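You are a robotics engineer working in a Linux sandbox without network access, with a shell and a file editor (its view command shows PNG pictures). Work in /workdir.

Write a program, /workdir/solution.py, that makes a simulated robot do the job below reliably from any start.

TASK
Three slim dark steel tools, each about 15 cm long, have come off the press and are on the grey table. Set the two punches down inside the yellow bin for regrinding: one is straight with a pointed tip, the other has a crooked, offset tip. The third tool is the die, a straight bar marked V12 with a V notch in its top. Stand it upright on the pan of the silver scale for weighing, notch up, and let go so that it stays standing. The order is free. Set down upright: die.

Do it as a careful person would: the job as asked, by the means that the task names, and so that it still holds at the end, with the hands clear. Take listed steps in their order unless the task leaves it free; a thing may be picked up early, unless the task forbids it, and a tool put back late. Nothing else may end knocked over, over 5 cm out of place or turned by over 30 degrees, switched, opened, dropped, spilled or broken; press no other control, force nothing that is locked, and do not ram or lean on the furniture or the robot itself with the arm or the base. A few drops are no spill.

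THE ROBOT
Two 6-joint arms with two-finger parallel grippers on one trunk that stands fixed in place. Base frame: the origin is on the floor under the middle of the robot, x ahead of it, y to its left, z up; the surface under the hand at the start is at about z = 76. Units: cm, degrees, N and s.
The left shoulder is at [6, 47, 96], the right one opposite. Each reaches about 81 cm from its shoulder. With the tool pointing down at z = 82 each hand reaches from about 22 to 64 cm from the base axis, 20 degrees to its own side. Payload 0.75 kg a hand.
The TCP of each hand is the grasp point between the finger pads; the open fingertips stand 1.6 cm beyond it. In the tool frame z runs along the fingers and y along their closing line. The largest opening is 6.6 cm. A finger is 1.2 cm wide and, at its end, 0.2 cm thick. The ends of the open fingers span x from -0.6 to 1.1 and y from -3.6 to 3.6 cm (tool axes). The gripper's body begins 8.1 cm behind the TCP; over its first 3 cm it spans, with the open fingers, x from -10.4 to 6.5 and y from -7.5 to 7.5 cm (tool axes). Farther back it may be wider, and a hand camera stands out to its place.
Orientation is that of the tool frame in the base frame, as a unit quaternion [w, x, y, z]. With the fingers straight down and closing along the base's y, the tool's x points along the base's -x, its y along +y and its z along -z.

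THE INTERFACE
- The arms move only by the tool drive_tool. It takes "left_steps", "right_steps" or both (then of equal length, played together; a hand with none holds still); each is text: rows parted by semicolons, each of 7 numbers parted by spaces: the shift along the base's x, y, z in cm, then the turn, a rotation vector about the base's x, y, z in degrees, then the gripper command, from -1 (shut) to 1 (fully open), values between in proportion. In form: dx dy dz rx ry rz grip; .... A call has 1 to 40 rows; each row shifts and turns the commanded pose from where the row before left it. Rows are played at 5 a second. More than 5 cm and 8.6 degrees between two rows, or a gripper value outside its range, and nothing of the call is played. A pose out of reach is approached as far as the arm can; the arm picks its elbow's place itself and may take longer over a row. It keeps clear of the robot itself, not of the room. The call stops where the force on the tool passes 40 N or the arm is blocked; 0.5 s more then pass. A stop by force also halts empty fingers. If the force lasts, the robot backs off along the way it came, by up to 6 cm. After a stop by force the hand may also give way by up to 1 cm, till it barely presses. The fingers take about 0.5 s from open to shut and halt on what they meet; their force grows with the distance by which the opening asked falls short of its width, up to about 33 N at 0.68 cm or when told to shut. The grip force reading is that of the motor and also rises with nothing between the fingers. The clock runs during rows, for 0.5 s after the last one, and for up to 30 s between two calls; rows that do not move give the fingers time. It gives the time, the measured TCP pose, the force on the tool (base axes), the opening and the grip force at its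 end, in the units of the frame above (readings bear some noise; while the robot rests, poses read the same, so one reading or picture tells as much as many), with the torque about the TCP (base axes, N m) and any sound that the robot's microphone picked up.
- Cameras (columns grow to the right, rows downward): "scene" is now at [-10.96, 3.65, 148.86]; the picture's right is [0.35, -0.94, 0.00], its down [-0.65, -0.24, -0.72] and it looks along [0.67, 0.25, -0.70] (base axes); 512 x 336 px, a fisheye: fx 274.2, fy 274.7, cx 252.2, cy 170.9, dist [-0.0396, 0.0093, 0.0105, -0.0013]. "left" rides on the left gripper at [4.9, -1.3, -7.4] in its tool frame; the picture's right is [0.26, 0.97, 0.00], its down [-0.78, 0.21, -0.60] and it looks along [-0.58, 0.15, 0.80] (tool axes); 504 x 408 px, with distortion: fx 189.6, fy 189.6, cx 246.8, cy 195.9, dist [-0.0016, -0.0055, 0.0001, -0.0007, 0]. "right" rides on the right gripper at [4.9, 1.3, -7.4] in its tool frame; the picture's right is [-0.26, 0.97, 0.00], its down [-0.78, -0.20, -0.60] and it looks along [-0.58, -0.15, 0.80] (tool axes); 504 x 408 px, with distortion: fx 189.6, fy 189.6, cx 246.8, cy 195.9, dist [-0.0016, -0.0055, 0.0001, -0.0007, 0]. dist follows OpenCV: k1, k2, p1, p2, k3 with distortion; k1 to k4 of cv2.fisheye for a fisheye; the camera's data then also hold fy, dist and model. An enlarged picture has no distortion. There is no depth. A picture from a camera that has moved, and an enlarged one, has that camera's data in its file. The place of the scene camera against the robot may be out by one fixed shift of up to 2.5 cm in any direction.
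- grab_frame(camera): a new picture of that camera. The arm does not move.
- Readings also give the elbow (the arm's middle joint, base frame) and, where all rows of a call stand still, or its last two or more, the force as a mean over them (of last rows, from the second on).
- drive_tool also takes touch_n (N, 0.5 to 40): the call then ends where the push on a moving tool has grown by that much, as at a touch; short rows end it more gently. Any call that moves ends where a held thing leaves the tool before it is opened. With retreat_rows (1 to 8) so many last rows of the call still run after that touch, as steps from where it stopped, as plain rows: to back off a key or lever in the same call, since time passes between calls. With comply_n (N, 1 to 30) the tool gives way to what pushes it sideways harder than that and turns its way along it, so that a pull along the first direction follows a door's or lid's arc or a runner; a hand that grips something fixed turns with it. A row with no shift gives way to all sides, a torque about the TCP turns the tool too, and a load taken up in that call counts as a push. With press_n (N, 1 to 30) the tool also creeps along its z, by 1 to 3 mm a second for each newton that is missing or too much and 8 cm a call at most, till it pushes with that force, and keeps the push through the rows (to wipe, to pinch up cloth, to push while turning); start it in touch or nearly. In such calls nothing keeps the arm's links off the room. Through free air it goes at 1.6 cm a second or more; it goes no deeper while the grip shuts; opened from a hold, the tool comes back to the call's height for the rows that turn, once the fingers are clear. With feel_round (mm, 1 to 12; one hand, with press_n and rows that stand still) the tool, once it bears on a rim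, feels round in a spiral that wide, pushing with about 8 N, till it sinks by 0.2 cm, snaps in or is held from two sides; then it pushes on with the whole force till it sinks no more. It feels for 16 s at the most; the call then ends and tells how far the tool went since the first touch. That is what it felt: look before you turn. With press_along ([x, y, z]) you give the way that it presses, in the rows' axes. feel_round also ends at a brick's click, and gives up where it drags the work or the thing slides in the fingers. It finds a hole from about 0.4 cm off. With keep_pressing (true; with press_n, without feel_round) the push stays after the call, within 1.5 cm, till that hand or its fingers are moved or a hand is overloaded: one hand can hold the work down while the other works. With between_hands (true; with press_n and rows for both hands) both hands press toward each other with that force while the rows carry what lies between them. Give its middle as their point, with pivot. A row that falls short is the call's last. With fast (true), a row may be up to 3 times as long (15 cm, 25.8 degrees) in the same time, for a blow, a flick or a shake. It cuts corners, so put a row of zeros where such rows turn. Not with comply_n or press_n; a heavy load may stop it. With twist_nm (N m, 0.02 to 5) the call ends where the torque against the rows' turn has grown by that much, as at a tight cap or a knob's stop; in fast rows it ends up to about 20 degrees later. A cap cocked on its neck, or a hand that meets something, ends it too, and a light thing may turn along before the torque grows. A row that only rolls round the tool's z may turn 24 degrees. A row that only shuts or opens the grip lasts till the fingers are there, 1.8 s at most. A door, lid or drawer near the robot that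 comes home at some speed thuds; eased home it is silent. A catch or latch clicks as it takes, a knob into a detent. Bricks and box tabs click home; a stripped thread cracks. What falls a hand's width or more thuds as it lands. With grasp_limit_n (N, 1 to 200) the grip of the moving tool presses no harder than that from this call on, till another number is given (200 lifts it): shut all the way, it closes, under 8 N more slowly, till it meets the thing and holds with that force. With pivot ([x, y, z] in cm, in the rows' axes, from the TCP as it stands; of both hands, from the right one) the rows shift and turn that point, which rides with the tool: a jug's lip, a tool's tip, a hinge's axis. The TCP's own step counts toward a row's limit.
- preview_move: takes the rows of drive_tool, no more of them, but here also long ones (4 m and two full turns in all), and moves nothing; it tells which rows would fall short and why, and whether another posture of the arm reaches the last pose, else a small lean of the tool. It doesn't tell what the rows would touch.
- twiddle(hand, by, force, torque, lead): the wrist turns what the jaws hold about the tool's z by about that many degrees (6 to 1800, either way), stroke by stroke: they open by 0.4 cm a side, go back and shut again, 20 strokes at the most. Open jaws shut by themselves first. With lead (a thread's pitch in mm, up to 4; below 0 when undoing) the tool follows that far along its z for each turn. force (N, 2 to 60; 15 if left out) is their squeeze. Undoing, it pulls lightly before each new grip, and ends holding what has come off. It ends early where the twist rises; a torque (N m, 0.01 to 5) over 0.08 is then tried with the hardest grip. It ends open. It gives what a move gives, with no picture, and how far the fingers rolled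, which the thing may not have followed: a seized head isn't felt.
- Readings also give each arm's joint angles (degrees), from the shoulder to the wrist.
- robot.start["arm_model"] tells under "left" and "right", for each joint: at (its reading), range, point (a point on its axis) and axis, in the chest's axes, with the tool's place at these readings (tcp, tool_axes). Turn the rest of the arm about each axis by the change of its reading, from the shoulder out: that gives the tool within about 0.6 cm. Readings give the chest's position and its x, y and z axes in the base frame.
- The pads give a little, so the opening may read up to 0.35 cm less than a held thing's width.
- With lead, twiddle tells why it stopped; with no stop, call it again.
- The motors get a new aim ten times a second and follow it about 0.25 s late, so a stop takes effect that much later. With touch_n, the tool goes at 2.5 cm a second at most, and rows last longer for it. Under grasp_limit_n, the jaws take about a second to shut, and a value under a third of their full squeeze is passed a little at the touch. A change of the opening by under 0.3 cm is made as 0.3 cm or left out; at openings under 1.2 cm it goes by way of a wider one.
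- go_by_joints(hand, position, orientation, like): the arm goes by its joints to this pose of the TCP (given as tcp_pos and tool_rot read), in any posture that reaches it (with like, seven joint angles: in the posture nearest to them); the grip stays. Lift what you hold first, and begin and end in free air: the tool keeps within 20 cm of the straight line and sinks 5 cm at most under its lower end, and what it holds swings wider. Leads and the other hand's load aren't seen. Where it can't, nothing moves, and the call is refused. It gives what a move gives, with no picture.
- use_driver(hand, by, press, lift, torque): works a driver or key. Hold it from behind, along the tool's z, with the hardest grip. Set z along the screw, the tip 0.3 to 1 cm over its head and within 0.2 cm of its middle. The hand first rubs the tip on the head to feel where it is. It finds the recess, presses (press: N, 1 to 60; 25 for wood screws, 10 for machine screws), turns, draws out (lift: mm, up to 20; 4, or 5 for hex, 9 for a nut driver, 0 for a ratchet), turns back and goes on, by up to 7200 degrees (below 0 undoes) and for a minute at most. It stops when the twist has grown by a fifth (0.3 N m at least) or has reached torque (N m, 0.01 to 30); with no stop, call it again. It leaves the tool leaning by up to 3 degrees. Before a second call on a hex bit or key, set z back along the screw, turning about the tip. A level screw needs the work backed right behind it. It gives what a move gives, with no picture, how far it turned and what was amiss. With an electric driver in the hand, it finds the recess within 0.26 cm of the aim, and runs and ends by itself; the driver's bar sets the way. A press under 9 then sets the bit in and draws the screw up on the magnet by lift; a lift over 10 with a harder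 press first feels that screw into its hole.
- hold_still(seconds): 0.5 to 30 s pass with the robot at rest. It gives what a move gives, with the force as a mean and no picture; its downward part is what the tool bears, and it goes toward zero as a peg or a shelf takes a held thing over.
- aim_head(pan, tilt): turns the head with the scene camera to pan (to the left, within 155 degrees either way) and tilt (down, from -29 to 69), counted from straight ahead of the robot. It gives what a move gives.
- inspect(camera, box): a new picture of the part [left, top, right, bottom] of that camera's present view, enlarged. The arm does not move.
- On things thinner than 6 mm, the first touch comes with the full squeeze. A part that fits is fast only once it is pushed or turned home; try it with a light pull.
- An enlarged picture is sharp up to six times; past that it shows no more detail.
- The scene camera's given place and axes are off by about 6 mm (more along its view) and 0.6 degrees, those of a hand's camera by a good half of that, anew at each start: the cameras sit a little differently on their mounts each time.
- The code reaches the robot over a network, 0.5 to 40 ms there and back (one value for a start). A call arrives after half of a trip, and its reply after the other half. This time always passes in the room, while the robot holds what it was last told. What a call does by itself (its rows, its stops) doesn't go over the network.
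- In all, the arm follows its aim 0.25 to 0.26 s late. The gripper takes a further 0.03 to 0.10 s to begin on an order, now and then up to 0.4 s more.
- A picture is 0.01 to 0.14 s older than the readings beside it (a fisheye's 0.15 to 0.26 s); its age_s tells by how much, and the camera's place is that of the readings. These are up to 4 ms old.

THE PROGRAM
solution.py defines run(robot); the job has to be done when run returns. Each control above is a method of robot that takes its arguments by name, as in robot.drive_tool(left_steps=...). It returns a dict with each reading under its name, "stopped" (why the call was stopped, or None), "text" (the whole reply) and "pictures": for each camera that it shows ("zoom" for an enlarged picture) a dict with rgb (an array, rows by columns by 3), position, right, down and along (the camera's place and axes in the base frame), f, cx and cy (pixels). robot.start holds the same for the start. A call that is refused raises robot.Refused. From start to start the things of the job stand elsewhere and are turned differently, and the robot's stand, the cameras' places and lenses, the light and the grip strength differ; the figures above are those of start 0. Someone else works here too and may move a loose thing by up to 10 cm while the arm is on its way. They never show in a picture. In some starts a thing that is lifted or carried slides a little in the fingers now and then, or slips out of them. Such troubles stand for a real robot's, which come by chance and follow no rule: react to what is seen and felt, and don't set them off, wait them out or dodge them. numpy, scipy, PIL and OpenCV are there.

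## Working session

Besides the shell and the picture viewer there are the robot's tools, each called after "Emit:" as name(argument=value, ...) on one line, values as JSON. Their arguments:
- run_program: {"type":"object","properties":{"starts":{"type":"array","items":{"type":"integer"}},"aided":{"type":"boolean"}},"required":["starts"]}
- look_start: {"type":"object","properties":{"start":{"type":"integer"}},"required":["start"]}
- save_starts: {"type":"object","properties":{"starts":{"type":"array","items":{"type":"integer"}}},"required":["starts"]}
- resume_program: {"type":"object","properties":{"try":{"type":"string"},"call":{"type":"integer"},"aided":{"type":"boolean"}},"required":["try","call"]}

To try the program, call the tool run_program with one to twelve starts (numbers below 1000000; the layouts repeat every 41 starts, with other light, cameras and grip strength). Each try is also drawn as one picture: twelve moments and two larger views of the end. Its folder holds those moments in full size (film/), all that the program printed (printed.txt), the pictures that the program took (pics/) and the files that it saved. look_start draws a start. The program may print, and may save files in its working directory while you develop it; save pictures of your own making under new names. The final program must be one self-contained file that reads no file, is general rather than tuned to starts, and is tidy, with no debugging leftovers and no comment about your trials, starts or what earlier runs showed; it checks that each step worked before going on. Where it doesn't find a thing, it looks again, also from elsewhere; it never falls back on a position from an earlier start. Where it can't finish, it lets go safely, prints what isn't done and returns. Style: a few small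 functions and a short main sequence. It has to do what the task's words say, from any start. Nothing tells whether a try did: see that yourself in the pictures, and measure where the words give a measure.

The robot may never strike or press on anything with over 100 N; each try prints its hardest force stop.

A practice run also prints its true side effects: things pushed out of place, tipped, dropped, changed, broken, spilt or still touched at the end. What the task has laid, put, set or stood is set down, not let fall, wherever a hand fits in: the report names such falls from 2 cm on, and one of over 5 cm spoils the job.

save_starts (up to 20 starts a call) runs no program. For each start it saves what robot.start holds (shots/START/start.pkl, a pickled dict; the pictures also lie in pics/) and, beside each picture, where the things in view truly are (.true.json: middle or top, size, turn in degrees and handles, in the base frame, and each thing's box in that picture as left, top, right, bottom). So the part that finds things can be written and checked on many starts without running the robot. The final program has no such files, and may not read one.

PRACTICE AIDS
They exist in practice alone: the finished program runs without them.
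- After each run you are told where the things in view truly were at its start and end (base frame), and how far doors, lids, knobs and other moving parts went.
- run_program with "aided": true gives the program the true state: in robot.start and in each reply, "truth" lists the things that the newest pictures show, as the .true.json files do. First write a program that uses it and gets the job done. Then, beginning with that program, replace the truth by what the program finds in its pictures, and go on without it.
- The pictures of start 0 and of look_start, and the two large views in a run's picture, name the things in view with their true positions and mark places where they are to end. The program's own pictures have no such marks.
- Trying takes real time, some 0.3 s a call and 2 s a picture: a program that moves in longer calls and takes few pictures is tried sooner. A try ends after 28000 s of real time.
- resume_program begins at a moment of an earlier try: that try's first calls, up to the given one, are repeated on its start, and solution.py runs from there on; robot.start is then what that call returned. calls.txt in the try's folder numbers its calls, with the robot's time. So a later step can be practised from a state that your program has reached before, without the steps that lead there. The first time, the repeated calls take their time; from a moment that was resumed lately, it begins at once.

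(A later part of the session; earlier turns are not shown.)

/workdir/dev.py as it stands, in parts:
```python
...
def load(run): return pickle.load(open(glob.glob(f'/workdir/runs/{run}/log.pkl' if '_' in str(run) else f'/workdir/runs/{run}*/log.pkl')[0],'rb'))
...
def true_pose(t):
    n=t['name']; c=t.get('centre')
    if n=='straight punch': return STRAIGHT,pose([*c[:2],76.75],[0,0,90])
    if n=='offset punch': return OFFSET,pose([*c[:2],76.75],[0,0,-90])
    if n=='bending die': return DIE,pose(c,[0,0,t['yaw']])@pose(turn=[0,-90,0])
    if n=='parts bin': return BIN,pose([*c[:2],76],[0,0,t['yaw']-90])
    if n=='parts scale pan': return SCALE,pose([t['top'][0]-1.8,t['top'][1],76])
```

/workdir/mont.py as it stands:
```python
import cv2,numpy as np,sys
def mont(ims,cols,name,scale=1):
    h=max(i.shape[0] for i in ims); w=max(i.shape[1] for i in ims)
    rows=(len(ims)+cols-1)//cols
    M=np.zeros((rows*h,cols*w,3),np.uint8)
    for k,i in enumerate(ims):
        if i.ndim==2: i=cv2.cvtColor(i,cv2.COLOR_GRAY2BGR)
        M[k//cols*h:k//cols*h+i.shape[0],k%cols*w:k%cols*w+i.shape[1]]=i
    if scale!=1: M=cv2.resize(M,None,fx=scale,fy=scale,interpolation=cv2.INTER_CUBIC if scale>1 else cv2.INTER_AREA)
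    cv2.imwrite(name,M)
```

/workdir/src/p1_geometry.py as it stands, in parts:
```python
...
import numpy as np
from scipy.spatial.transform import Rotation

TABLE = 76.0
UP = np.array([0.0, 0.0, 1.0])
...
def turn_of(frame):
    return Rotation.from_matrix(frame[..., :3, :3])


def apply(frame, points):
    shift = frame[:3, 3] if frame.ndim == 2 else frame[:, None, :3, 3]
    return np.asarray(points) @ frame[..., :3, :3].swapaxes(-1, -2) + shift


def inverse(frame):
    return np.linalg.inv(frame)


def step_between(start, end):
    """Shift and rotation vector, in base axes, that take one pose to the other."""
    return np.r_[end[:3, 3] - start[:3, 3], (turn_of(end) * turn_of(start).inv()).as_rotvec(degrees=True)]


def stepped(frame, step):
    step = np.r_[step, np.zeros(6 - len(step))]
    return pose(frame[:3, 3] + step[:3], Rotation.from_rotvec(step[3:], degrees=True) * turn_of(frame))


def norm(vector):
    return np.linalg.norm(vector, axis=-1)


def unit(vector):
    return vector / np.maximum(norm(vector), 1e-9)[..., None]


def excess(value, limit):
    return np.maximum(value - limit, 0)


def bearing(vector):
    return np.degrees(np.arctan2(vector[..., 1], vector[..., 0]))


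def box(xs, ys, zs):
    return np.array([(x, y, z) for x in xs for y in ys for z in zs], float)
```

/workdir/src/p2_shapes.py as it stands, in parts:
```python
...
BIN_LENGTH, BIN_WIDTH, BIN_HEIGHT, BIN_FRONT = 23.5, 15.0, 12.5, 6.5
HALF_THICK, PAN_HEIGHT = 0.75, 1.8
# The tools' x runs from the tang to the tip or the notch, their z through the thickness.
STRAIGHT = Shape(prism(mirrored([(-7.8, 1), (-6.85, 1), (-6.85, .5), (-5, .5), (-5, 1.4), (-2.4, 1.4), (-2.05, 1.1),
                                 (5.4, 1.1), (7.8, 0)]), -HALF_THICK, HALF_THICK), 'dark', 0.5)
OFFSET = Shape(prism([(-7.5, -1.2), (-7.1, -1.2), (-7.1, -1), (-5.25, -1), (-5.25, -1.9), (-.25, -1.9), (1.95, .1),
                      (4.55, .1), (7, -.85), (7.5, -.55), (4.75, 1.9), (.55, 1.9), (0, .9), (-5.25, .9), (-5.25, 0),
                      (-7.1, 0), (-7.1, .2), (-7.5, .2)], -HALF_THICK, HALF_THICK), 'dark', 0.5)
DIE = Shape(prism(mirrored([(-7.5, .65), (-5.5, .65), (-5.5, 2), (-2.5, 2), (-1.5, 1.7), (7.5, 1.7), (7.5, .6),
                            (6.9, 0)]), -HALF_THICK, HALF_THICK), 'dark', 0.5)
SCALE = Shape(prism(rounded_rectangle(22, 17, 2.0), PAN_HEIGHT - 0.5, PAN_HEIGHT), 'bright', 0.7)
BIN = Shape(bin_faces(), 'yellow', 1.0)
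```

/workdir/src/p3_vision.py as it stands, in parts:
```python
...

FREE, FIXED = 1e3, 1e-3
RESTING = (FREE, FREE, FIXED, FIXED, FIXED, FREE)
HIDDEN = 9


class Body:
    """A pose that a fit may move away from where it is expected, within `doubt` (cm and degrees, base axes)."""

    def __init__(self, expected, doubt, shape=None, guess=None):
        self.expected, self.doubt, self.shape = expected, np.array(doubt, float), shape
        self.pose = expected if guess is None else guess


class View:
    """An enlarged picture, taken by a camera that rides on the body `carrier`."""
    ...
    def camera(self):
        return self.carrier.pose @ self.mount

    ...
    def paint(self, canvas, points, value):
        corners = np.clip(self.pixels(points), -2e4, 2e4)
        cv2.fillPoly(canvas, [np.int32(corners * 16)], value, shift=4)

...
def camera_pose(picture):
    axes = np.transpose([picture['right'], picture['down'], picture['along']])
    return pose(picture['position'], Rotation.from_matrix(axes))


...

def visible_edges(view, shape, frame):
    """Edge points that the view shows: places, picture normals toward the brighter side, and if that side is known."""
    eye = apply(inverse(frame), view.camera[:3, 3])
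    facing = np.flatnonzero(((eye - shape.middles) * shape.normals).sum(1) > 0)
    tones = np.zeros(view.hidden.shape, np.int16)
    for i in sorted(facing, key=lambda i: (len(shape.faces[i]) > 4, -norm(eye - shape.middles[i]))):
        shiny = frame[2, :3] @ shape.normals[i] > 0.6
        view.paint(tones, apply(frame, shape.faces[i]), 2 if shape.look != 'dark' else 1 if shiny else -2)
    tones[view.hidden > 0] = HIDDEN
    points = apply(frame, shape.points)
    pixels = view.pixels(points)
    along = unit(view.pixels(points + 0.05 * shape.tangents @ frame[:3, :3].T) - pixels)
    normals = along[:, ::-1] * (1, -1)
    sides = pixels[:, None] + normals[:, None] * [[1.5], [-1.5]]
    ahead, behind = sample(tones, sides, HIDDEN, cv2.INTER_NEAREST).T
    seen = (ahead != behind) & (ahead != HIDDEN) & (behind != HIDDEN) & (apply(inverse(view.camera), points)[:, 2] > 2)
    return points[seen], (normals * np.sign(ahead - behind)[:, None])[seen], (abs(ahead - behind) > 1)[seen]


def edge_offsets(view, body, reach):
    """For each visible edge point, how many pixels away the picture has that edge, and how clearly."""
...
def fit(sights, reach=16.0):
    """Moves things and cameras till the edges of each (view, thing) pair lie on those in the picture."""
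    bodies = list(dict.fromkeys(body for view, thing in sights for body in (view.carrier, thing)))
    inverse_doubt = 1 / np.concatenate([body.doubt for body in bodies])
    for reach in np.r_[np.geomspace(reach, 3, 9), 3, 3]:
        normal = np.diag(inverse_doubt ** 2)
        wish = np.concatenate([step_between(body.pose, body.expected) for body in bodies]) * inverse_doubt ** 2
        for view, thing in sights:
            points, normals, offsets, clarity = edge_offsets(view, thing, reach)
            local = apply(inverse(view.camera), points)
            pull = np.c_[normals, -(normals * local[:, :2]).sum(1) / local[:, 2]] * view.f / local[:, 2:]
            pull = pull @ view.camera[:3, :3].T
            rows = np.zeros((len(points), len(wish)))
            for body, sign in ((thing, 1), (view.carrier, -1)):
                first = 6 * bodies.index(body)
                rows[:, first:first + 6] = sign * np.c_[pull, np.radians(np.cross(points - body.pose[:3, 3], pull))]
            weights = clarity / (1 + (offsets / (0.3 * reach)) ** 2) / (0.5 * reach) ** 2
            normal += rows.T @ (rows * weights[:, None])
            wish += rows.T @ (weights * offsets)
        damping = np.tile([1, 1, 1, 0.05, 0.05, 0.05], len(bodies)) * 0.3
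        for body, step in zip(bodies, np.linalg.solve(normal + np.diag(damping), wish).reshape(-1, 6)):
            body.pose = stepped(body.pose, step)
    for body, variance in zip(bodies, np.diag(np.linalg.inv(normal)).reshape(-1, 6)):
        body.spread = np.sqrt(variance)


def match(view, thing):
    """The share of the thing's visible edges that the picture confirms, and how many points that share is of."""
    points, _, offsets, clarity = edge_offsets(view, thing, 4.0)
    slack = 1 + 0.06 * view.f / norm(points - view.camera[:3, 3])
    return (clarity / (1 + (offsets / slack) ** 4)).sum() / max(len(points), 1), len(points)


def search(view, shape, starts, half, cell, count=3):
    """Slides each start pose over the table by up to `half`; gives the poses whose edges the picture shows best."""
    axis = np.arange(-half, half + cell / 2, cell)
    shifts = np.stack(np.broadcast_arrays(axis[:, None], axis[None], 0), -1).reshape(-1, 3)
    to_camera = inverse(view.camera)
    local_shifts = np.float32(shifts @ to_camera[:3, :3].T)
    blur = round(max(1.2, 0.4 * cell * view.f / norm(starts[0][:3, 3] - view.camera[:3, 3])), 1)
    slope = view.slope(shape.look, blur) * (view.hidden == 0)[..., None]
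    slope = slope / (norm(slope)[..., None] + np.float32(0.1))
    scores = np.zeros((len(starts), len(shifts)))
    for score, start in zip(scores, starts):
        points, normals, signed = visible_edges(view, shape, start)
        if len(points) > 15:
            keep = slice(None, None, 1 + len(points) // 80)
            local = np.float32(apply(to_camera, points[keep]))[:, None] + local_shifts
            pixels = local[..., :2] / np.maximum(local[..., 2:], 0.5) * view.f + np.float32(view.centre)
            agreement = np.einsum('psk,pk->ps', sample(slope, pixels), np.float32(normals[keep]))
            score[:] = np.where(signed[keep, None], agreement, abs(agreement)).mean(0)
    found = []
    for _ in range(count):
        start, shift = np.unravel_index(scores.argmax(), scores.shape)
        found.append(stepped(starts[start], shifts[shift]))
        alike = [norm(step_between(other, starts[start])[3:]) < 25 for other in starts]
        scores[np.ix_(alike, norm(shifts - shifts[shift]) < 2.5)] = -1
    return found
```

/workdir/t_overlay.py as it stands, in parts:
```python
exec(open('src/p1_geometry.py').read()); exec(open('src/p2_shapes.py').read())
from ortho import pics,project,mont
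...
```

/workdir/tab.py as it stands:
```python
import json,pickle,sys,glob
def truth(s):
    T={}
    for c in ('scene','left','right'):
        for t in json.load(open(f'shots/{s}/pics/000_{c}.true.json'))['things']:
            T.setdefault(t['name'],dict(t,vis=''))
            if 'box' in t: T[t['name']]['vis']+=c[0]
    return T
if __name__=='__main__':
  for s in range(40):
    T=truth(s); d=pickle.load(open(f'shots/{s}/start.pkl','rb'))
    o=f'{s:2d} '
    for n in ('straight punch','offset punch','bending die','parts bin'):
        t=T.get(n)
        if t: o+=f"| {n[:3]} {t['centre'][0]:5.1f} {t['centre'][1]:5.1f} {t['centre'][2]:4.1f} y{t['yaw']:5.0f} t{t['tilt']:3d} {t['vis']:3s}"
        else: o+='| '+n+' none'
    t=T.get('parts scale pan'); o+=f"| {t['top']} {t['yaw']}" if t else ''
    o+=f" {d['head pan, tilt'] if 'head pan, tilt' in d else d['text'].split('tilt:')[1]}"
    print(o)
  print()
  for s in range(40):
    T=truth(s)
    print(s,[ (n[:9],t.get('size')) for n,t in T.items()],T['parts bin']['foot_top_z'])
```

View /workdir/v/a.png

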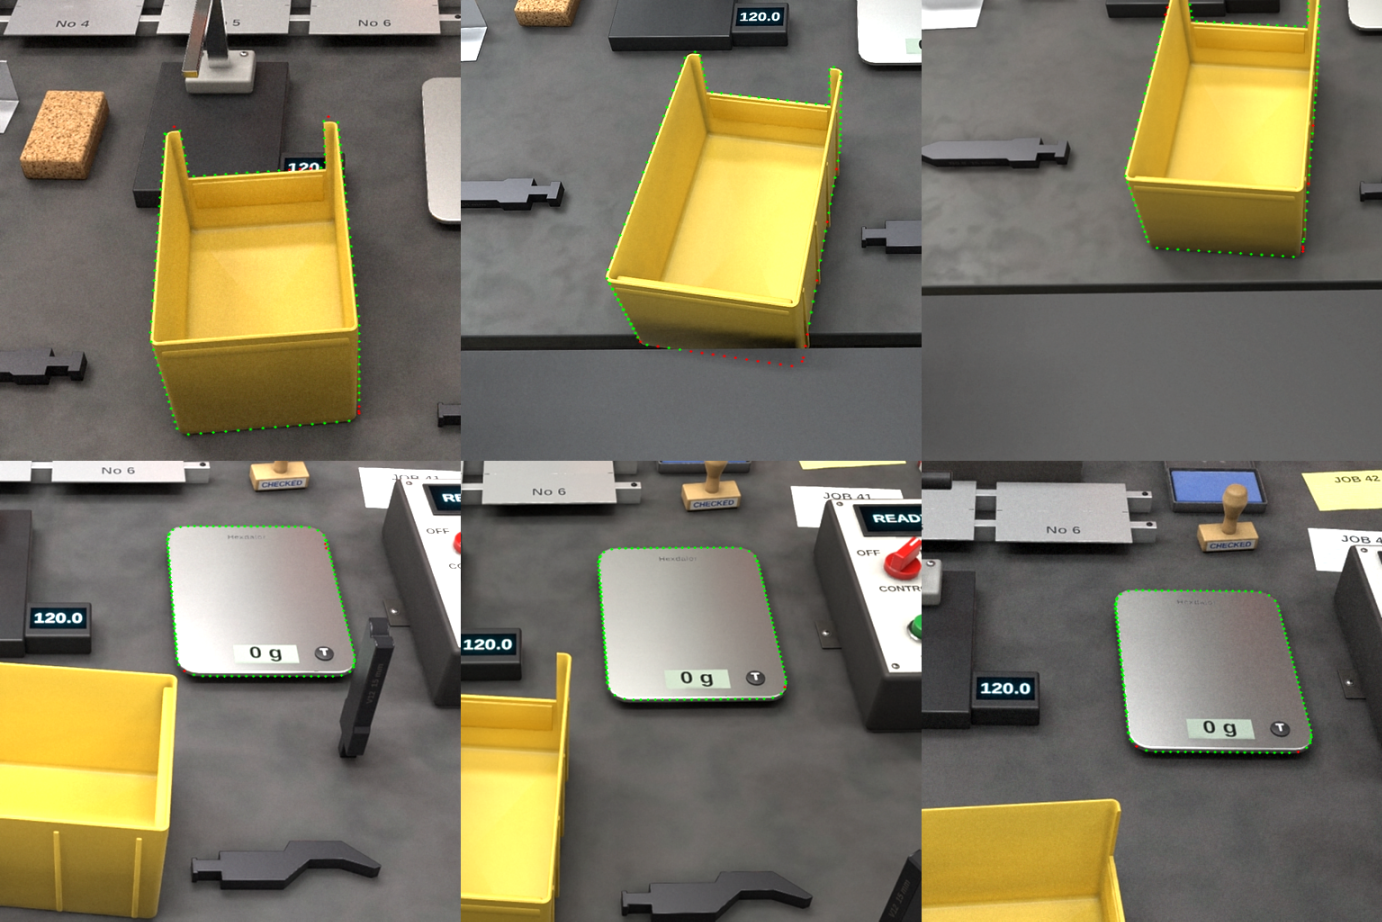

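```bash
cd /workdir && python3 - <<'E'
s=open('src/p3_vision.py').read()
s=s.replace('''FREE, FIXED = 1e3, 1e-3
RESTING = (FREE, FREE, FIXED, FIXED, FIXED, FREE)
HIDDEN = 9
''','''HIDDEN = 9
''')
s=s.replace('''    def __init__(self, expected, doubt, shape=None, guess=None):
        self.expected, self.doubt, self.shape = expected, np.array(doubt, float), shape
        self.pose = expected if guess is None else guess
''','''    def __init__(self, expected, doubt, shape=None):
        self.pose, self.expected, self.doubt, self.shape = expected, expected, doubt, shape
''')
s=s.replace('''def visible_edges(view, shape, frame):
''','''def visible_edges(view, shape, frame, masked=True):
''')
s=s.replace('''    tones[view.hidden > 0] = HIDDEN
''','''    if masked:
        tones[view.hidden > 0] = HIDDEN
''')
s=s.replace('''    for body, variance in zip(bodies, np.diag(np.linalg.inv(normal)).reshape(-1, 6)):
        body.spread = np.sqrt(variance)
''','')
s=s.replace('''def match(view, thing):
    """The share of the thing's visible edges that the picture confirms, and how many points that share is of."""
    points, _, offsets, clarity = edge_offsets(view, thing, 4.0)
    slack = 1 + 0.06 * view.f / norm(points - view.camera[:3, 3])
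    return (clarity / (1 + (offsets / slack) ** 4)).sum() / max(len(points), 1), len(points)
''','''def match(sights):
    """The share of the visible edges that the pictures confirm; a few edge points count for little."""
    confirmed, total = 0, 15
    for view, thing in sights:
        points, _, offsets, clarity = edge_offsets(view, thing, 4.0)
        slack = 1 + 0.06 * view.f / norm(points - view.camera[:3, 3])
        confirmed, total = confirmed + (clarity / (1 + (offsets / slack) ** 4)).sum(), total + len(points)
    return confirmed / total


def best_fit(thing, trials, reach, support=()):
    """Fits the thing from each (guess, views) and keeps the best outcome; `support` are sights fitted along."""
    bodies = list({view.carrier for _, views in trials for view in views} | {other for _, other in support} | {thing})
    before, outcomes = [body.pose for body in bodies], []
    for guess, views in trials:
        for body, frame in zip(bodies, before):
            body.pose = frame
        thing.pose = thing.expected = guess
        sights = [(view, thing) for view in views]
        fit(sights + list(support), reach)
        outcomes.append((match(sights), [body.pose for body in bodies]))
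    score, after = max(outcomes, key=lambda outcome: outcome[0])
    for body, frame in zip(bodies, after):
        body.pose = frame
    return score
''')
s=s.replace("points, normals, signed = visible_edges(view, shape, start)","points, normals, signed = visible_edges(view, shape, start, masked=False)")
open('src/p3_vision.py','w').write(s)

s=open('src/p2_shapes.py').read()
s=s.replace("HALF_THICK, PAN_HEIGHT = 0.75, 1.8","BIN_FLOOR, HALF_THICK, PAN_HEIGHT = 0.4, 0.75, 1.8")
s+='''
FLAT = pose([0, 0, HALF_THICK])
FLIPPED = FLAT @ pose(turn=[180, 0, 0])
UPRIGHT = pose([0, 0, 7.5], [0, -90, 0])
ON_EDGE = pose([0, 0, 1.85], [90, 0, 0])
'''
open('src/p2_shapes.py','w').write(s)
E
cat > src/p4_arm.py <<'E'


# ---------------------------------------------------------------- the arms

DOWN = pose(turn=[0, 180, 0])
ARM_LENGTH, EASY_REACH, HAND_LENGTH, WIDE_OPEN = 60.6, 55.5, 20.0, 6.6
TRAVEL_HEIGHT = TABLE + 25
FINGER = np.array([(x, y, z) for x, thickness, z in [(-.6, .3, 1.6), (1.1, .3, 1.6), (2.9, 2.2, -3.2), (2.9, 2.2, -4.5),
                                                     (-2.3, 2.4, -5), (2.2, 3, -8.1), (-2.3, 3, -8.1)]
                   for y in (0, thickness)])


class Trouble(Exception):
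    """A step did not work; the job goes on with a new look."""


def tool_pose(at, heading, pitch=0.0, roll=0.0):
    """Fingers down with the camera looking toward `heading`, then pointed that way by `pitch` and rolled."""
    angles = np.stack(np.broadcast_arrays(heading, np.negative(pitch), roll), -1)
    return pose(at, Rotation.from_euler('ZYX', angles, degrees=True)) @ DOWN


class Arm:
    """One arm. `pose` is where its tool truly is: the reading, put right by what the cameras last showed."""

    doubt = (0.6, 0.6, 0.6, 2.0, 2.0, 2.0)

    def __init__(self, robot, side):
        self.robot, self.side, self.sign = robot, side, 1 if side == 'left' else -1
        self.shoulder = np.add(robot.start['chest position'], robot.start['arm_model'][side]['point'][1])
        self.reply, self.error = robot.start, np.eye(4)
        self.opening, self.load, self.picture = WIDE_OPEN, None, None
        self.expected = self.read

    @property
    def read(self):
        return pose(self.reply[self.side + '_tcp_pos'],
                    Rotation.from_quat(np.roll(self.reply[self.side + '_tool_rot'], -1)))

    @property
    def pose(self):
        return self.read @ self.error

    @pose.setter
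    def pose(self, frame):
        self.error = inverse(self.read) @ frame

    @property
    def width(self):
        return self.reply[self.side + '_grip_width']

    @property
    def held(self):
        return inverse(self.pose) @ self.load.pose

    def hand_parts(self, width):
        """The hand as convex parts in the tool frame: two fingers, rail, body and the two camera housings."""
        finger = FINGER + (0, width / 2, 0)
        return [finger, finger * (1, -1, 1), box((-2.6, 2.6), (-7.5, 7.5), (-10.6, -8.1)),
                box((-3, 3), (-3, 3), (-23, -10)), box((3.9, 6.3), (0, -2.5 * self.sign), (-9, -6.5)),
                box((-10.4, -5.5), (-2.3, 2.3), (-14, -9.3))]

    def parts(self):
        """Hand and links as convex parts in the base frame."""
        joint = box(*[(-3.5, 3.5)] * 3)
        shoulder, elbow, wrist = self.shoulder, self.reply[self.side + '_elbow'], self.wrist(self.pose) + self.shoulder
        links = [np.vstack([joint + a, joint + b]) for a, b in ((shoulder, elbow), (elbow, wrist))]
        return [apply(self.pose, part) for part in self.hand_parts(self.width)] + links

    def wrist(self, tools):
        return tools[..., :3, 3] - HAND_LENGTH * tools[..., :3, 2] - self.shoulder

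    def strain(self, tools):
        """How near a tool pose comes to the arm's full stretch, its joint limits or a straight wrist."""
        wrist = self.wrist(tools)
        distance = norm(wrist)
        steep = np.arccos(wrist[..., 2] / distance) + np.arccos(np.minimum(distance / ARM_LENGTH, 1))
        forearm = Rotation.from_euler('ZY', np.stack([bearing(wrist), np.degrees(steep)], -1), degrees=True)
        roll, bend, spin = abs((forearm.inv() * turn_of(tools)).as_euler('ZYZ', degrees=True)).T
        return (excess(distance, EASY_REACH) ** 2 / 2 + excess(22, distance) + excess(30, bend) ** 2 / 100
                + (excess(bend, 115) + excess(roll, 120) + excess(spin, 160)) / 4)

    def within_reach(self, tool, reach=EASY_REACH):
        """The pose, leaned away from the shoulder as far as needed to keep the elbow bent."""
        axis = unit(np.cross(tool[:3, 3] - self.shoulder, UP))
        leaned = pose(tool[:3, 3], Rotation.from_rotvec(np.outer(np.arange(0, 60, 0.25), axis), degrees=True)
                      * turn_of(tool))
        return leaned[np.argmin(excess(norm(self.wrist(leaned)), reach + 1e-6))]

    def polar(self, tool):
        """Bearing and distance from the shoulder, height, and the tool's heading off that bearing, pitch and roll."""
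        out = tool[:3, 3] - self.shoulder
        heading, dip, roll = turn_of(tool @ DOWN).as_euler('ZYX', degrees=True)
        return np.array([bearing(out), norm(out[:2]), tool[2, 3], (heading - bearing(out) + 180) % 360 - 180, -dip, roll])

    def from_polar(self, azimuth, distance, height, spin, pitch, roll):
        at = apply(pose([*self.shoulder[:2], height], azimuth * UP), [distance, 0, 0])
        return tool_pose(at, azimuth + spin, pitch, roll)

    def drive(self, steps):
        """Plays the steps and tells if they all ran; a held thing rides along."""
        grip = 2 * self.opening / WIDE_OPEN - 1
        held = self.held if self.load else None
        for first in range(0, len(steps), 40):
            rows = ';'.join(' '.join(f'{value:.4f}' for value in (*step, grip)) for step in steps[first:first + 40])
            try:
                self.reply = self.robot.drive_tool(**{self.side + '_steps': rows})
            except self.robot.Refused as refusal:
                raise Trouble(f'a move was refused: {refusal}') from refusal
            self.picture = None
            if self.load:
                self.load.pose = self.pose @ held
                if self.width < HALF_THICK:
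                    lost, self.load = self.load, None
                    raise Trouble(f'the {lost.name} left the fingers')
            if self.reply['stopped']:
                return False
        return True

    def follow(self, path, speed):
        """Moves through the tool poses at `speed` cm a row. Steps count from the reading, so sag stays made up for."""
        steps = []
        for start, end in zip([self.pose, *path], path):
            step = step_between(start, end)
            count = int(max(norm(step[:3]) / speed, norm(step[3:]) / min(3 * speed, 8))) + 1
            steps += [step / count] * count
        return self.drive(steps)

    def settle(self, target, slack=0.25, tries=4):
        """Takes up what the soft joints lag behind."""
        for _ in range(tries):
            miss = step_between(self.pose, target)
            if norm(miss[:3]) < slack and norm(miss[3:]) < 4 * slack:
                break
            self.follow([stepped(self.pose, 0.8 * miss)], 0.5)

    def sweep(self, stops, speed):
        """Moves through the polar stops, round the shoulder."""
        reach = max(EASY_REACH, norm(self.wrist(self.from_polar(*stops[-1]))))
        path = []
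        for start, end in zip([self.polar(self.pose), *stops], stops):
            change = abs(end - start)
            count = int(1.2 * max(norm(change[:3]) / speed, (change[0] + norm(change[3:])) / min(3 * speed, 8))) + 1
            path += [self.within_reach(self.from_polar(*at), reach) for at in np.linspace(start, end, count + 1)[1:]]
        return self.follow(path, 1.3 * speed)

    def travel(self, target, height=TRAVEL_HEIGHT):
        """Up, across and down to the target. Friction alone can stop a move, so a stopped one is tried again."""
        for speed in np.array([1, 0.5, 0.3]) * (2 if self.load else 3.5):
            start, end = self.polar(self.pose), self.polar(target)
            near = norm(step_between(self.pose, target)[:2]) < 3 and abs(end - start)[3:].max() < 20
            over = [] if near else [np.r_[stop[:2], max(stop[2], height), stop[3:]] for stop in (start, end)]
            if self.sweep([*over, end], speed):
                return
        raise Trouble(f'the {self.side} arm was stopped on its way')

    def grip(self, opening):
        self.opening, self.load = opening, None
        self.drive(np.zeros((3, 6)))

    def park(self):
        self.travel(self.from_polar(0, 26, TABLE + 30, 0, 0, 0))
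E
cat > src/p5_cell.py <<'E'


# ---------------------------------------------------------------- finding things

RESTING = (2, 2, 0.01, 0.01, 0.01, 6)
LOOSE = (1.5, 1.5, 1.5, 8, 8, 8)
SEEN = 0.55
TILES = [(x, y, TABLE) for x in (34, 58) for y in (-36, -12, 12, 36)]


class Thing(Body):
    """`stances` are the ways it can rest; `holds` are points between parallel flanks, in its own frame."""

    def __init__(self, name, shape, stances, holds=()):
        super().__init__(None, RESTING, shape)
        self.name, self.stances, self.holds = name, stances, np.array(holds, float)

    @property
    def corners(self):
        return apply(self.pose, self.shape.corners)

    @property
    def middle(self):
        return apply(self.pose, self.shape.corners.mean(0))


def spun(frame):
    """The pose at each heading about the vertical."""
    return [stepped(frame, [0, 0, 0, 0, 0, yaw]) for yaw in range(0, 360, 10)]


class Cell:
    """The robot, its cameras and what they have shown."""

    def __init__(self, robot):
        self.robot = robot
        self.arms = self.left, self.right = Arm(robot, 'left'), Arm(robot, 'right')
        self.bin, self.scale = Thing('bin', BIN, [np.eye(4)]), Thing('scale', SCALE, [np.eye(4)])
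        self.die = Thing('die', DIE, [UPRIGHT, FLAT, ON_EDGE], [(5, 0, 0)])
        self.punches = [Thing('straight punch', STRAIGHT, [FLAT], [(3.2, 0, 0), (-3.7, 0, 0)]),
                        Thing('offset punch', OFFSET, [FLAT, FLIPPED], [(3.3, 1, 0), (-3.7, -0.5, 0)])]
        robot.aim_head(pan=0, tilt=46)
        self.fisheye = robot.grab_frame(camera='scene')['pictures']['scene']
        self.head = Body(camera_pose(self.fisheye), (1.2, 1.2, 1.2, 0.5, 0.5, 0.5))

    def others(self, thing):
        """The other things whose places are known."""
        everything = self.bin, self.scale, self.die, *self.punches
        return [other for other in everything if other is not thing and other.pose is not None]

    def zoom(self, points):
        """An enlarged scene picture that holds the points."""
        lens = self.fisheye
        matrix = np.array([[lens['f'], 0, lens['cx']], [0, lens['fy'], lens['cy']], [0, 0, 1]])
        pixels = cv2.fisheye.projectPoints(apply(inverse(self.head.pose), points)[None], np.zeros(3), np.zeros(3),
                                           matrix, np.array(lens['dist'], float))[0][0]
        half = np.clip(np.ptp(pixels, axis=0).max() / 2 + 10, 43, 160)
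        middle = np.clip((pixels.min(0) + pixels.max(0)) / 2, half, np.array(lens['rgb'].shape[1::-1]) - half)
        frame = [int(value) for value in (*(middle - half), *(middle + half))]
        return self.robot.inspect(camera='scene', box=frame)['pictures']['zoom']

    def scene_view(self, thing, picture=None):
        picture = picture or self.zoom(thing.corners)
        self.head.expected = pose(self.head.pose[:3, 3], turn_of(camera_pose(self.fisheye)))
        view = View(picture, self.head, camera_pose(self.fisheye))
        return self.masked(view, thing, self.left.parts() + self.right.parts())

    def hand_view(self, thing, arm):
        if arm.picture is None:
            height, width = self.robot.start['pictures'][arm.side]['rgb'].shape[:2]
            arm.picture = self.robot.inspect(camera=arm.side, box=[0, 0, width, height])['pictures']['zoom']
            arm.expected = pose(arm.read[:3, 3], turn_of(arm.pose))
        other = self.left if arm is self.right else self.right
        return self.masked(View(arm.picture, arm, arm.read), thing, arm.parts()[:3] + other.parts())

    def masked(self, view, thing, parts):
        """Marks where those parts of the robot, and things in front, hide the thing."""
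        eye = view.camera[:3, 3]
        for part in parts:
            if (apply(inverse(view.camera), part)[:, 2] > 1).any():
                outline = cv2.convexHull(np.float32(view.pixels(part)), returnPoints=False).ravel()
                view.paint(view.hidden, part[outline], 1)
        for other in self.others(thing) if thing.pose is not None else []:
            near, far = apply(inverse(other.pose), [eye, thing.middle])[:, None] - other.shape.middles
            between = (near * other.shape.normals).sum(1) * (far * other.shape.normals).sum(1) < 0
            for face, hides in zip(other.shape.faces, between):
                if hides or (len(other.holds) and not len(thing.holds)):
                    view.paint(view.hidden, apply(other.pose, face), 1)
        view.hidden = cv2.dilate(view.hidden, cv2.getStructuringElement(cv2.MORPH_ELLIPSE, (11, 11)))
        return view

    def orient(self, *arms):
        """Finds bin and scale anew, and by them how the cameras truly stand; gives the sights that show this."""
        sights = []
        for landmark in (self.bin, self.scale):
            view = self.scene_view(landmark)
            if best_fit(landmark, [(landmark.pose, [view])], 8) < SEEN:
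                known = landmark.pose
                view = self.scene_view(landmark, self.zoom(landmark.middle + box((-22, 22), (-22, 22), (0,))))
                guesses = search(view, landmark.shape, spun(known), 12, 1.0)
                if best_fit(landmark, [(guess, [view]) for guess in guesses], 12) < SEEN:
                    landmark.pose = landmark.expected = known
            sights += [(view, landmark)]
        for landmark in (self.bin, self.scale):
            sights += [(self.hand_view(landmark, arm), landmark) for arm in arms]
        fit([sight for sight in sights if sight[1] is self.bin or sight[0].carrier is self.head], 28)
        fit(sights, 10)
        return sights

    def search_for(self, thing, places):
        """Searches round each (view, place) for the thing in any of its stances; tells if it is there."""
        thing.doubt, trials = RESTING, []
        for view, place in places:
            starts = [start for stance in thing.stances for start in spun(pose(place) @ stance)]
            cell = 0.6 if len(thing.holds) else 1.0
            trials += [(guess, [view]) for guess in search(view, thing.shape, starts, 13, cell)]
        if best_fit(thing, trials, 10) < SEEN:
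            thing.pose = None
        return thing.pose is not None

    def find(self, *things):
        """Looks the table over with the scene camera; what that misses is sought with the hands' cameras."""
        pictures = [self.zoom(place + box((-19, 19), (-19, 19), (0, 6))) for place in TILES]
        for thing in things:
            thing.pose = None
            if not self.search_for(thing, [(self.scene_view(thing, p), at) for p, at in zip(pictures, TILES)]):
                self.scout(thing)

    def scout(self, thing):
        for place in TILES:
            arm = self.left if place[1] > 0 else self.right
            azimuth, distance, *_ = arm.polar(pose(place))
            arm.travel(arm.within_reach(arm.from_polar(azimuth, max(distance - 12, 26), TRAVEL_HEIGHT, 0, 10, 0)))
            found = self.search_for(thing, [(self.hand_view(thing, arm), place)])
            if found or place is TILES[-1] or True:
                arm.park()
            if found:
                return
        raise Trouble(f'the {thing.name} is nowhere to be seen')

    def look_at(self, thing, arm):
        """Measures a resting thing with the hand's camera, also if it has been moved; tells if it was seen."""
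        support, known = self.orient(arm), thing.pose
        view = self.hand_view(thing, arm)
        guesses = [known, *search(view, thing.shape, spun(known), 11, 0.4)]
        if best_fit(thing, [(guess, [view]) for guess in guesses], 10, support) < SEEN:
            thing.pose = known
            return False
        return True

    def look_at_load(self, arm, *helpers):
        """Measures how the held thing sits; it may have slid or swung between the fingers."""
        thing, held = arm.load, arm.held
        support = self.orient(arm, *helpers)
        thing.pose, thing.doubt = arm.pose @ held, LOOSE
        views = [self.scene_view(thing)] + [self.hand_view(thing, each) for each in (arm, *helpers)]
        swings = [arm.pose @ pose(turn=[0, angle, 0]) @ held for angle in range(-60, 61, 12)]
        slides = [thing.pose @ pose([shift, 0, 0]) for shift in (-2.4, -1.2, 1.2, 2.4)]
        score = best_fit(thing, [(guess, views) for guess in swings + slides], 16)
        fit([(view, thing) for view in views] + support, 6)
        return score
E
cat > src/p6_plans.py <<'E'


# ---------------------------------------------------------------- choosing poses

PAD = np.array([0.25, 0, 0.7])
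LYING_OPENING, RELEASE_OPENING = 5.4, 3.6


def blocks(cell, but=None):
    """What stands on the table, as (frame, x range, y range, top)."""
    x, y, rim, scale = BIN_LENGTH / 2, BIN_WIDTH / 2, TABLE + BIN_HEIGHT, pose(cell.scale.pose[:3, 3])
    walls = [((-x, x), (y - .4, y), rim), ((-x, x), (-y, .4 - y), rim), ((-x, 1 - x), (-y, y), rim),
             ((x - .4, x), (y - 1.2, y), rim), ((x - .4, x), (-y, 1.2 - y), rim), ((x - .4, x), (-y, y), TABLE + BIN_FRONT)]
    found = [(cell.bin.pose, *wall) for wall in walls]
    control_panel, height_gauge = ((-13, 12), (-50, -15), TABLE + 11), ((-2, 14), (20, 34), TABLE + 20)
    found += [(scale, *control_panel), (scale, *height_gauge)]
    if cell.die is not but and cell.die.pose is not None and cell.die.pose[2, 0] > 0.7:
        found += [(pose(cell.die.pose[:3, 3]), (-2.5, 2.5), (-2.5, 2.5), cell.die.pose[2, 3] + 7.5)]
    return found


def clearance(points, obstacles):
    """For each set of points, the least distance to the obstacles."""
    gaps = []
    for frame, xs, ys, top in obstacles:
        x, y, _ = np.moveaxis(apply(inverse(frame), points), -1, 0)
        outside = np.maximum(xs[0] - x, x - xs[1]), np.maximum(ys[0] - y, y - ys[1]), points[..., 2] - top
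        gaps.append(np.sqrt(sum(np.maximum(side, 0) ** 2 for side in outside).min(-1)))
    return np.min(gaps, 0)


def hand_points(arm, width):
    """Points on the hand's skin, about a centimetre apart."""
    points = []
    for part in arm.hand_parts(width):
        for a, b in part[ConvexHull(part).simplices[:, [[0, 1], [1, 2], [2, 0]]].reshape(-1, 2)]:
            points += list(np.linspace(a, b, int(norm(b - a) / 1.2) + 2))
    points = np.array([point for point in points if point[2] > -15])
    return points[np.unique(np.round(points), axis=0, return_index=True)[1]]


def grasp_cost(cell, arm, thing, tools, opening):
    """Strain and crowding of each grasp, and of the way in along the fingers."""
    cost, points = 0, hand_points(arm, opening)
    for back in (0, 5):
        moved = tools @ pose([0, 0, -back])
        cost = cost + arm.strain(moved) + 8 * excess(1.5, clearance(apply(moved, points), blocks(cell, thing)))
    return cost


def lying_grasps(thing, pitches):
    """Grasps across a lying tool at each of its holds, the fingers pointing toward its longer part by `pitches`."""
    tools = []
    for hold in thing.holds:
        spot, heading = apply(thing.pose, hold), bearing(-hold[0] * thing.pose[:3, 0])
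        level = apply(thing.pose, thing.shape.corners[abs(thing.shape.corners[:, 0] - hold[0]) < 4.5])[:, 2].min()
        for pitch in pitches:
            for spin in (0, 180):
                tool = tool_pose(spot, heading, pitch) @ pose(turn=[0, 0, spin]) @ pose(-PAD)
                tools.append(stepped(tool, excess(level + 0.1, apply(tool, FINGER)[:, 2].min()) * UP))
    return np.array(tools)


def standing_grasps(die):
    """Grasps near the top of the standing die, from each side; those on the broad faces come first."""
    spot, broad = apply(die.pose, die.holds[0]), bearing(die.pose[:3, 1])
    return np.array([tool_pose(spot, broad + side, pitch) for side in (0, 180, 90, 270) for pitch in (35, 40, 45)])


def plan_standing(cell, arm, held):
    """The cost and the pose of the die on the pan that suit a hand that holds it so."""
    middle = cell.scale.pose[:3, 3] + (1.8, 0, PAN_HEIGHT)
    shifts = box((-3, -1.5, 0), (-1.5, 0, 1.5), (0,))
    stands = np.array([stand for shift in shifts for stand in spun(pose(middle + shift) @ UPRIGHT)])
    tools = stands @ inverse(held)
    costs = arm.strain(tools) + 0.1 * norm(stands[:, :2, 3] - middle[:2]) + 0.02 * norm(arm.wrist(tools))
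    return costs.min(), stands[costs.argmin()]


def plan_laying(cell, arm, punch, held, near=None):
    """The cost and the tool pose that lay the punch lowest in the bin, one end on its floor, with the hand clear.

    The third result is the angle by which the floor turns the punch in the fingers on the way there.
    """
    hand, walls, random = hand_points(arm, RELEASE_OPENING), blocks(cell), np.random.default_rng(0)
    inside = np.array([BIN_LENGTH, BIN_WIDTH]) / 2 - 2
    neighbours = [apply(other.pose, other.shape.points[::8]) for other in cell.others(punch) if other in cell.punches]
    sinks = np.sign(held[0, 3])

    def judge(choices):
        x, y, heading, pitch, roll, eased, gap = choices.T
        tools = tool_pose(np.c_[x, y, 0 * x], heading, pitch, roll)
        laid = tools @ pose(turn=np.outer(sinks * abs(eased), [0, 1, 0])) @ held
        corners = apply(laid, punch.shape.corners[::6])
        rise = TABLE + BIN_FLOOR + abs(gap) - corners[..., 2].min(1)
        tools[:, 2, 3] = rise
        across = abs(apply(inverse(cell.bin.pose), corners)[..., :2])
        cost = laid[:, 2, 3] + rise - TABLE + 2 * abs(gap) + 0.01 * abs(eased) + 0.02 * abs(roll) + arm.strain(tools)
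        cost += 5 * excess(across, inside).max(1).sum(1) + 8 * excess(1.1, clearance(apply(tools, hand), walls))
        cost += 3 * excess(TABLE + 2.5, rise)
        for points in neighbours:
            cost += 0.5 * excess(3, norm(corners[:, :, None, :2] - points[:, :2]).min((1, 2)))
        return cost, tools

    spread = np.array([3, 3, 15, 12, 10, 10, 1.0])
    if near is None:
        headings = bearing(cell.bin.pose[:3, 0]) + np.array([0, 180])
        seeds = [np.r_[cell.bin.pose[:2, 3], heading, np.zeros(4)] for heading in headings]
    else:
        azimuth, _, _, spin, pitch, roll = arm.polar(near)
        seeds, spread = [np.r_[near[:2, 3], azimuth + spin, pitch, roll, 0, 0]], spread * (.3, .3, .3, .3, .3, 1, 1)
    outcomes = []
    for seed in seeds:
        choices = seed + spread * random.standard_normal((300, 7))
        for shrink in np.geomspace(0.7, 0.05, 12):
            best = choices[np.argsort(judge(choices)[0])[:10]]
            choices = np.r_[best, best.repeat(12, 0) + shrink * spread * random.standard_normal((120, 7))]
        cost, tools = judge(best[:1])
        outcomes.append((cost[0], tools[0], sinks * abs(best[0, 5])))
    return min(outcomes, key=lambda outcome: outcome[0])
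E
sed -i 's/^from scipy.spatial.transform import Rotation/from scipy.spatial import ConvexHull\nfrom scipy.spatial.transform import Rotation/' src/p1_geometry.py
cat > t8.py <<'E'
from dev import *
from tab import truth
import sys
class R:
    def __init__(s,n): s.start=pickle.load(open(f'shots/{n}/start.pkl','rb'))
    def aim_head(s,**k): pass
    def grab_frame(s,**k): return s.start
def cell_of(n):
    c=Cell(R(n)); T=truth(n)
    for t,name in ((c.bin,'parts bin'),(c.die,'bending die'),(c.punches[0],'straight punch'),(c.punches[1],'offset punch')): t.pose=true_pose(T[name])[1]
    o=c.punches[1].pose[:3,3]; c.scale.pose=pose([o[0]+31.5,o[1]-1,76])
    return c
if __name__=='__main__':
  for n in map(int,sys.argv[1:]):
    c=cell_of(n); t0=time.time()
    G=standing_grasps(c.die); gc=grasp_cost(c,c.right,c.die,G,6.6)
    pc=np.array([plan_standing(c,c.right,inverse(g)@c.die.pose)[0] for g in G]); tot=gc+pc+0.7*(np.arange(12)>=6); i=tot.argmin()
    s=f'{n:2d} die g{i} {gc[i]:.1f}+{pc[i]:.1f} spin {c.right.polar(G[i])[3]:4.0f}'
    c.die.pose=pose(c.scale.pose[:3,3]+(0,0,1.8))@UPRIGHT
    for p,arm in zip(c.punches,c.arms):
        G=lying_grasps(p,(20,35)); gc=grasp_cost(c,arm,p,G,5.4); res=[]
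        for i in np.flatnonzero(gc<gc.min()+2):
            held=inverse(G[i])@p.pose; cost,tool,e=plan_laying(c,arm,p,held); res.append((cost+gc[i],i,tool,e,tool@pose(turn=[0,e,0])@held))
        cost,i,tool,e,laid=min(res,key=lambda r:r[0])
        s+=f' | g{i} {gc[i]:.1f} c{cost:.1f} drop {laid[2,3]-77.15:.1f} gap {apply(laid,p.shape.corners)[:,2].min()-76.4:.1f} e{e:3.0f} d{norm(arm.wrist(tool)):.1f} cl{clearance(apply(tool,hand_points(arm,3.6)),blocks(c)):.1f} '+' '.join('%4.0f'%v for v in arm.polar(tool)[3:])
        p.pose=laid
    print(s,'%.0fs'%(time.time()-t0),flush=True)
E
export OMP_NUM_THREADS=1 OPENBLAS_NUM_THREADS=1; python3 t8.py $(seq 0 19) > v/o1.txt & python3 t8.py $(seq 20 39) > v/o2.txt; wait; cat v/o1.txt v/o2.txt; python3 -c "
from t8 import *
print(len(hand_points(cell_of(0).left,3)))"
```

```text
 0 die g8 0.0+1.4 spin  -69 | g4 0.0 c3.1 drop 1.9 gap -0.9 e -1 d50.1 cl1.1   22   -2   -0 | g2 0.0 c7.0 drop 4.1 gap 0.0 e -4 d56.0 cl1.1   88   -2  -21 4s
 1 die g8 0.0+1.1 spin  -73 | g0 0.0 c3.4 drop 2.3 gap 0.0 e -3 d54.8 cl1.1  156   -0    0 | g1 0.1 c7.2 drop 4.5 gap 0.0 e 20 d56.0 cl1.2    4   38    2 4s
 2 die g2 0.0+1.1 spin  -81 | g0 0.0 c3.5 drop 2.3 gap 0.0 e -2 d43.5 cl1.1   48    1   -0 | g1 0.1 c6.7 drop 4.1 gap 0.0 e 14 d55.8 cl1.3  -47   27    6 5s
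 3 die g5 0.0+1.1 spin -113 | g0 0.0 c3.4 drop 2.3 gap -0.0 e -3 d47.2 cl1.1   60    0    0 | g1 0.1 c6.6 drop 4.1 gap 0.0 e 16 d55.8 cl1.1  -33   29    4 4s
 4 die g8 0.0+1.1 spin  -98 | g0 0.0 c3.5 drop 2.3 gap -0.0 e -1 d44.5 cl1.1  -45    1    0 | g2 0.0 c5.1 drop 2.6 gap 0.0 e -6 d55.8 cl1.4   14    8    1 4s
 5 die g0 0.5+1.3 spin   18 | g1 0.0 c3.4 drop 2.3 gap -0.0 e  0 d50.7 cl1.1  -34   -2   -1 | g2 0.0 c4.8 drop 2.5 gap 0.0 e -8 d55.0 cl1.2   12    8   -0 5s
 6 die g1 0.0+1.1 spin   39 | g1 0.0 c3.4 drop 2.3 gap 0.0 e  3 d54.0 cl1.1   65   -0   -0 | g0 0.1 c4.6 drop 2.4 gap 0.0 e -1 d55.0 cl1.3  -45    1    0 6s
 7 die g8 0.0+1.1 spin  -82 | g0 0.0 c3.5 drop 2.3 gap 0.0 e -1 d50.4 cl1.1   82    2   -1 | g3 0.0 c4.8 drop 2.8 gap 0.0 e  1 d55.8 cl1.1  149  -12    0 6s
 8 die g2 0.0+1.2 spin  -50 | g1 0.0 c3.5 drop 2.3 gap 0.0 e  0 d40.7 cl1.1  148   -2    0 | g3 0.1 c5.1 drop 2.5 gap 0.0 e  3 d54.9 cl1.1  153  -12   -4 5s
 9 die g11 0.0+1.1 spin  -46 | g4 0.0 c3.1 drop 1.9 gap -0.9 e -2 d50.1 cl1.2   51   -4    2 | g3 0.0 c5.1 drop 2.4 gap 0.0 e 10 d56.1 cl1.1  110   -6    0 5s
10 die g4 0.2+1.1 spin  -26 | g1 0.0 c3.5 drop 2.3 gap 0.0 e  3 d43.7 cl1.1 -134    0    0 | g1 0.1 c7.8 drop 5.0 gap 0.0 e 15 d55.7 cl1.2  -31   37    9 5s
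11 die g4 0.0+1.1 spin   71 | g0 0.0 c3.5 drop 2.3 gap 0.0 e -1 d49.8 cl1.2   77    1    0 | g3 0.0 c5.1 drop 2.5 gap 0.0 e  5 d55.4 cl1.1  128  -11    2 6s
12 die g5 0.0+1.2 spin   78 | g0 0.0 c3.5 drop 2.3 gap 0.0 e -3 d49.0 cl1.1 -138   -1    0 | g3 0.1 c9.2 drop 6.8 gap 0.0 e  2 d55.9 cl1.1  -30   45   20 6s
13 die g2 0.0+1.1 spin   56 | g0 0.0 c3.4 drop 2.2 gap -0.0 e -2 d52.1 cl1.1  -56    1    1 | g2 0.0 c5.7 drop 2.7 gap 0.1 e -1 d56.3 cl1.1   23   13    1 6s
14 die g0 0.3+1.5 spin  -11 | g4 0.0 c3.1 drop 2.0 gap -0.9 e -0 d46.3 cl1.1 -147   -2   -0 | g2 0.1 c8.8 drop 5.8 gap 0.0 e-14 d55.4 cl1.1  146  -31  -15 7s
15 die g5 0.0+1.2 spin   35 | g0 0.0 c3.4 drop 2.2 gap -0.0 e -3 d51.1 cl1.1 -144    0    0 | g1 0.0 c8.9 drop 6.0 gap 0.0 e 13 d55.7 cl1.2  -38   49   11 6s
16 die g1 0.0+1.1 spin  -49 | g0 0.0 c3.5 drop 2.3 gap -0.0 e -3 d50.6 cl1.1  -15   -0    1 | g0 0.1 c4.2 drop 2.2 gap 0.0 e -4 d52.4 cl1.1   31   -1    0 6s
17 die g2 0.0+1.4 spin   69 | g0 0.0 c3.5 drop 2.3 gap -0.0 e -4 d54.7 cl1.1   64   -1    0 | g1 0.0 c8.4 drop 5.9 gap 0.0 e  8 d55.9 cl1.2  -14   42   10 6s
18 die g2 0.0+1.2 spin  -52 | g0 0.0 c3.4 drop 2.2 gap -0.0 e -3 d44.2 cl1.1  -51    0    1 | g1 0.0 c7.0 drop 4.5 gap 0.0 e 21 d55.5 cl1.1    5   39    2 5s
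19 die g2 0.0+1.1 spin   77 | g4 0.0 c3.1 drop 1.9 gap -0.9 e -0 d52.5 cl1.1 -113   -2    0 | g0 0.1 c4.5 drop 2.2 gap 0.0 e -3 d55.2 cl1.1  -60   -0    0 8s
20 die g3 0.1+1.3 spin   23 | g4 0.0 c3.1 drop 1.8 gap -0.8 e -0 d47.5 cl1.1   50   -0    2 | g3 0.0 c5.3 drop 2.6 gap 0.0 e  2 d56.1 cl1.1  105  -12    0 5s
21 die g2 0.0+1.4 spin  -31 | g0 0.0 c3.4 drop 2.2 gap 0.0 e -3 d54.3 cl1.1  133    1   -1 | g3 0.0 c5.0 drop 2.8 gap 0.0 e  1 d55.9 cl1.1 -150  -12    0 4s
22 die g8 0.0+1.2 spin  -81 | g4 0.0 c3.1 drop 2.0 gap -0.9 e -1 d44.8 cl1.1   32   -3   -0 | g3 0.1 c6.8 drop 3.8 gap 0.0 e  2 d55.9 cl1.1   97   -2  -15 7s
23 die g2 0.0+1.1 spin   53 | g0 0.0 c3.4 drop 2.2 gap -0.0 e -2 d50.8 cl1.1  145    2    1 | g3 0.0 c5.1 drop 2.7 gap 0.0 e  2 d56.1 cl1.1 -162  -11   -0 4s
24 die g5 0.0+1.1 spin  -51 | g4 0.0 c3.1 drop 1.9 gap -0.9 e -1 d51.3 cl1.1   88   -2    1 | g2 0.0 c5.1 drop 2.5 gap 0.0 e -4 d55.1 cl1.1  -42   11    0 5s
25 die g5 0.0+1.2 spin   53 | g0 0.0 c3.5 drop 2.3 gap 0.0 e -2 d48.5 cl1.1 -122    1   -0 | g2 0.1 c9.1 drop 6.1 gap 0.0 e -1 d55.7 cl1.1  112  -25  -31 4s
26 die g5 0.0+1.2 spin  -75 | g0 0.0 c3.4 drop 2.2 gap 0.0 e -4 d47.2 cl1.1  146   -0   -1 | g2 0.1 c5.3 drop 2.6 gap 0.0 e -1 d56.3 cl1.1   26   13    5 4s
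27 die g7 0.0+1.1 spin -103 | g0 0.0 c3.5 drop 2.3 gap 0.0 e -2 d53.6 cl1.1 -119    1    0 | g3 0.0 c5.2 drop 2.7 gap 0.1 e  7 d55.5 cl1.1  125   -7   -2 5s
28 die g2 0.0+1.1 spin -105 | g4 0.0 c3.1 drop 1.8 gap -0.9 e -3 d50.5 cl1.1   49   -3    2 | g3 0.0 c5.6 drop 2.9 gap 0.0 e  1 d56.2 cl1.3  109  -11   -2 5s
29 die g5 0.0+1.1 spin   36 | g0 0.0 c3.4 drop 2.2 gap 0.0 e -3 d49.8 cl1.1 -149    1   -1 | g1 0.1 c7.1 drop 4.5 gap 0.0 e 13 d55.6 cl1.2  -42   29   11 4s
30 die g2 0.0+1.2 spin   30 | g0 0.0 c3.5 drop 2.3 gap -0.0 e -3 d37.9 cl1.2   63   -0    1 | g0 0.0 c9.1 drop 6.1 gap 0.0 e -3 d56.1 cl1.1  131  -40  -17 4s
31 die g2 0.0+1.1 spin   34 | g0 0.0 c3.5 drop 2.3 gap -0.0 e -2 d43.8 cl1.1 -122    1    0 | g1 0.1 c8.0 drop 5.2 gap 0.0 e 16 d55.9 cl1.3  -26   41    5 5s
32 die g5 0.0+1.2 spin  124 | g4 0.0 c3.1 drop 1.9 gap -0.9 e -1 d48.7 cl1.1   36   -2    1 | g1 0.0 c8.2 drop 5.3 gap 0.0 e 14 d56.0 cl1.2  -30   39   12 5s
33 die g5 0.0+1.2 spin  -60 | g0 0.0 c3.4 drop 2.2 gap 0.0 e -3 d44.5 cl1.1  140    1   -0 | g0 0.0 c7.4 drop 5.0 gap 0.0 e-10 d55.6 cl1.1 -152  -34    4 4s
34 die g5 0.0+1.1 spin   86 | g0 0.0 c3.5 drop 2.3 gap 0.0 e -2 d47.4 cl1.1    6    0   -0 | g3 0.0 c8.7 drop 6.9 gap 0.0 e  3 d55.9 cl1.1  -44   51   20 6s
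35 die g2 0.0+1.1 spin  -86 | g0 0.0 c3.5 drop 2.3 gap -0.0 e -2 d52.1 cl1.1 -138    1    0 | g3 0.0 c5.0 drop 2.6 gap 0.0 e  4 d55.3 cl1.1  139  -11    1 5s
36 die g2 0.0+1.4 spin  -30 | g1 0.0 c3.5 drop 2.3 gap 0.0 e  2 d43.8 cl1.1 -139   -1   -0 | g1 0.0 c8.7 drop 6.2 gap 0.0 e  5 d55.6 cl1.6  -30   47    1 5s
37 die g11 0.0+1.1 spin   99 | g0 0.0 c3.5 drop 2.3 gap -0.0 e -0 d47.6 cl1.1   -1    2    1 | g1 0.1 c8.3 drop 5.3 gap 0.0 e  6 d56.2 cl1.2  -48   30   19 5s
38 die g5 0.0+1.1 spin  -66 | g1 0.0 c3.5 drop 2.3 gap -0.0 e  3 d42.9 cl1.1 -146    0   -0 | g1 0.1 c7.7 drop 4.9 gap 0.0 e  8 d55.7 cl1.1  -35   28   14 6s
39 die g1 0.0+1.1 spin   53 | g1 0.0 c3.5 drop 2.3 gap -0.0 e  1 d53.9 cl1.1 -112   -2   -1 | g1 0.1 c4.7 drop 2.3 gap 0.0 e  1 d54.5 cl1.2  148   -1    0 6s
424
```

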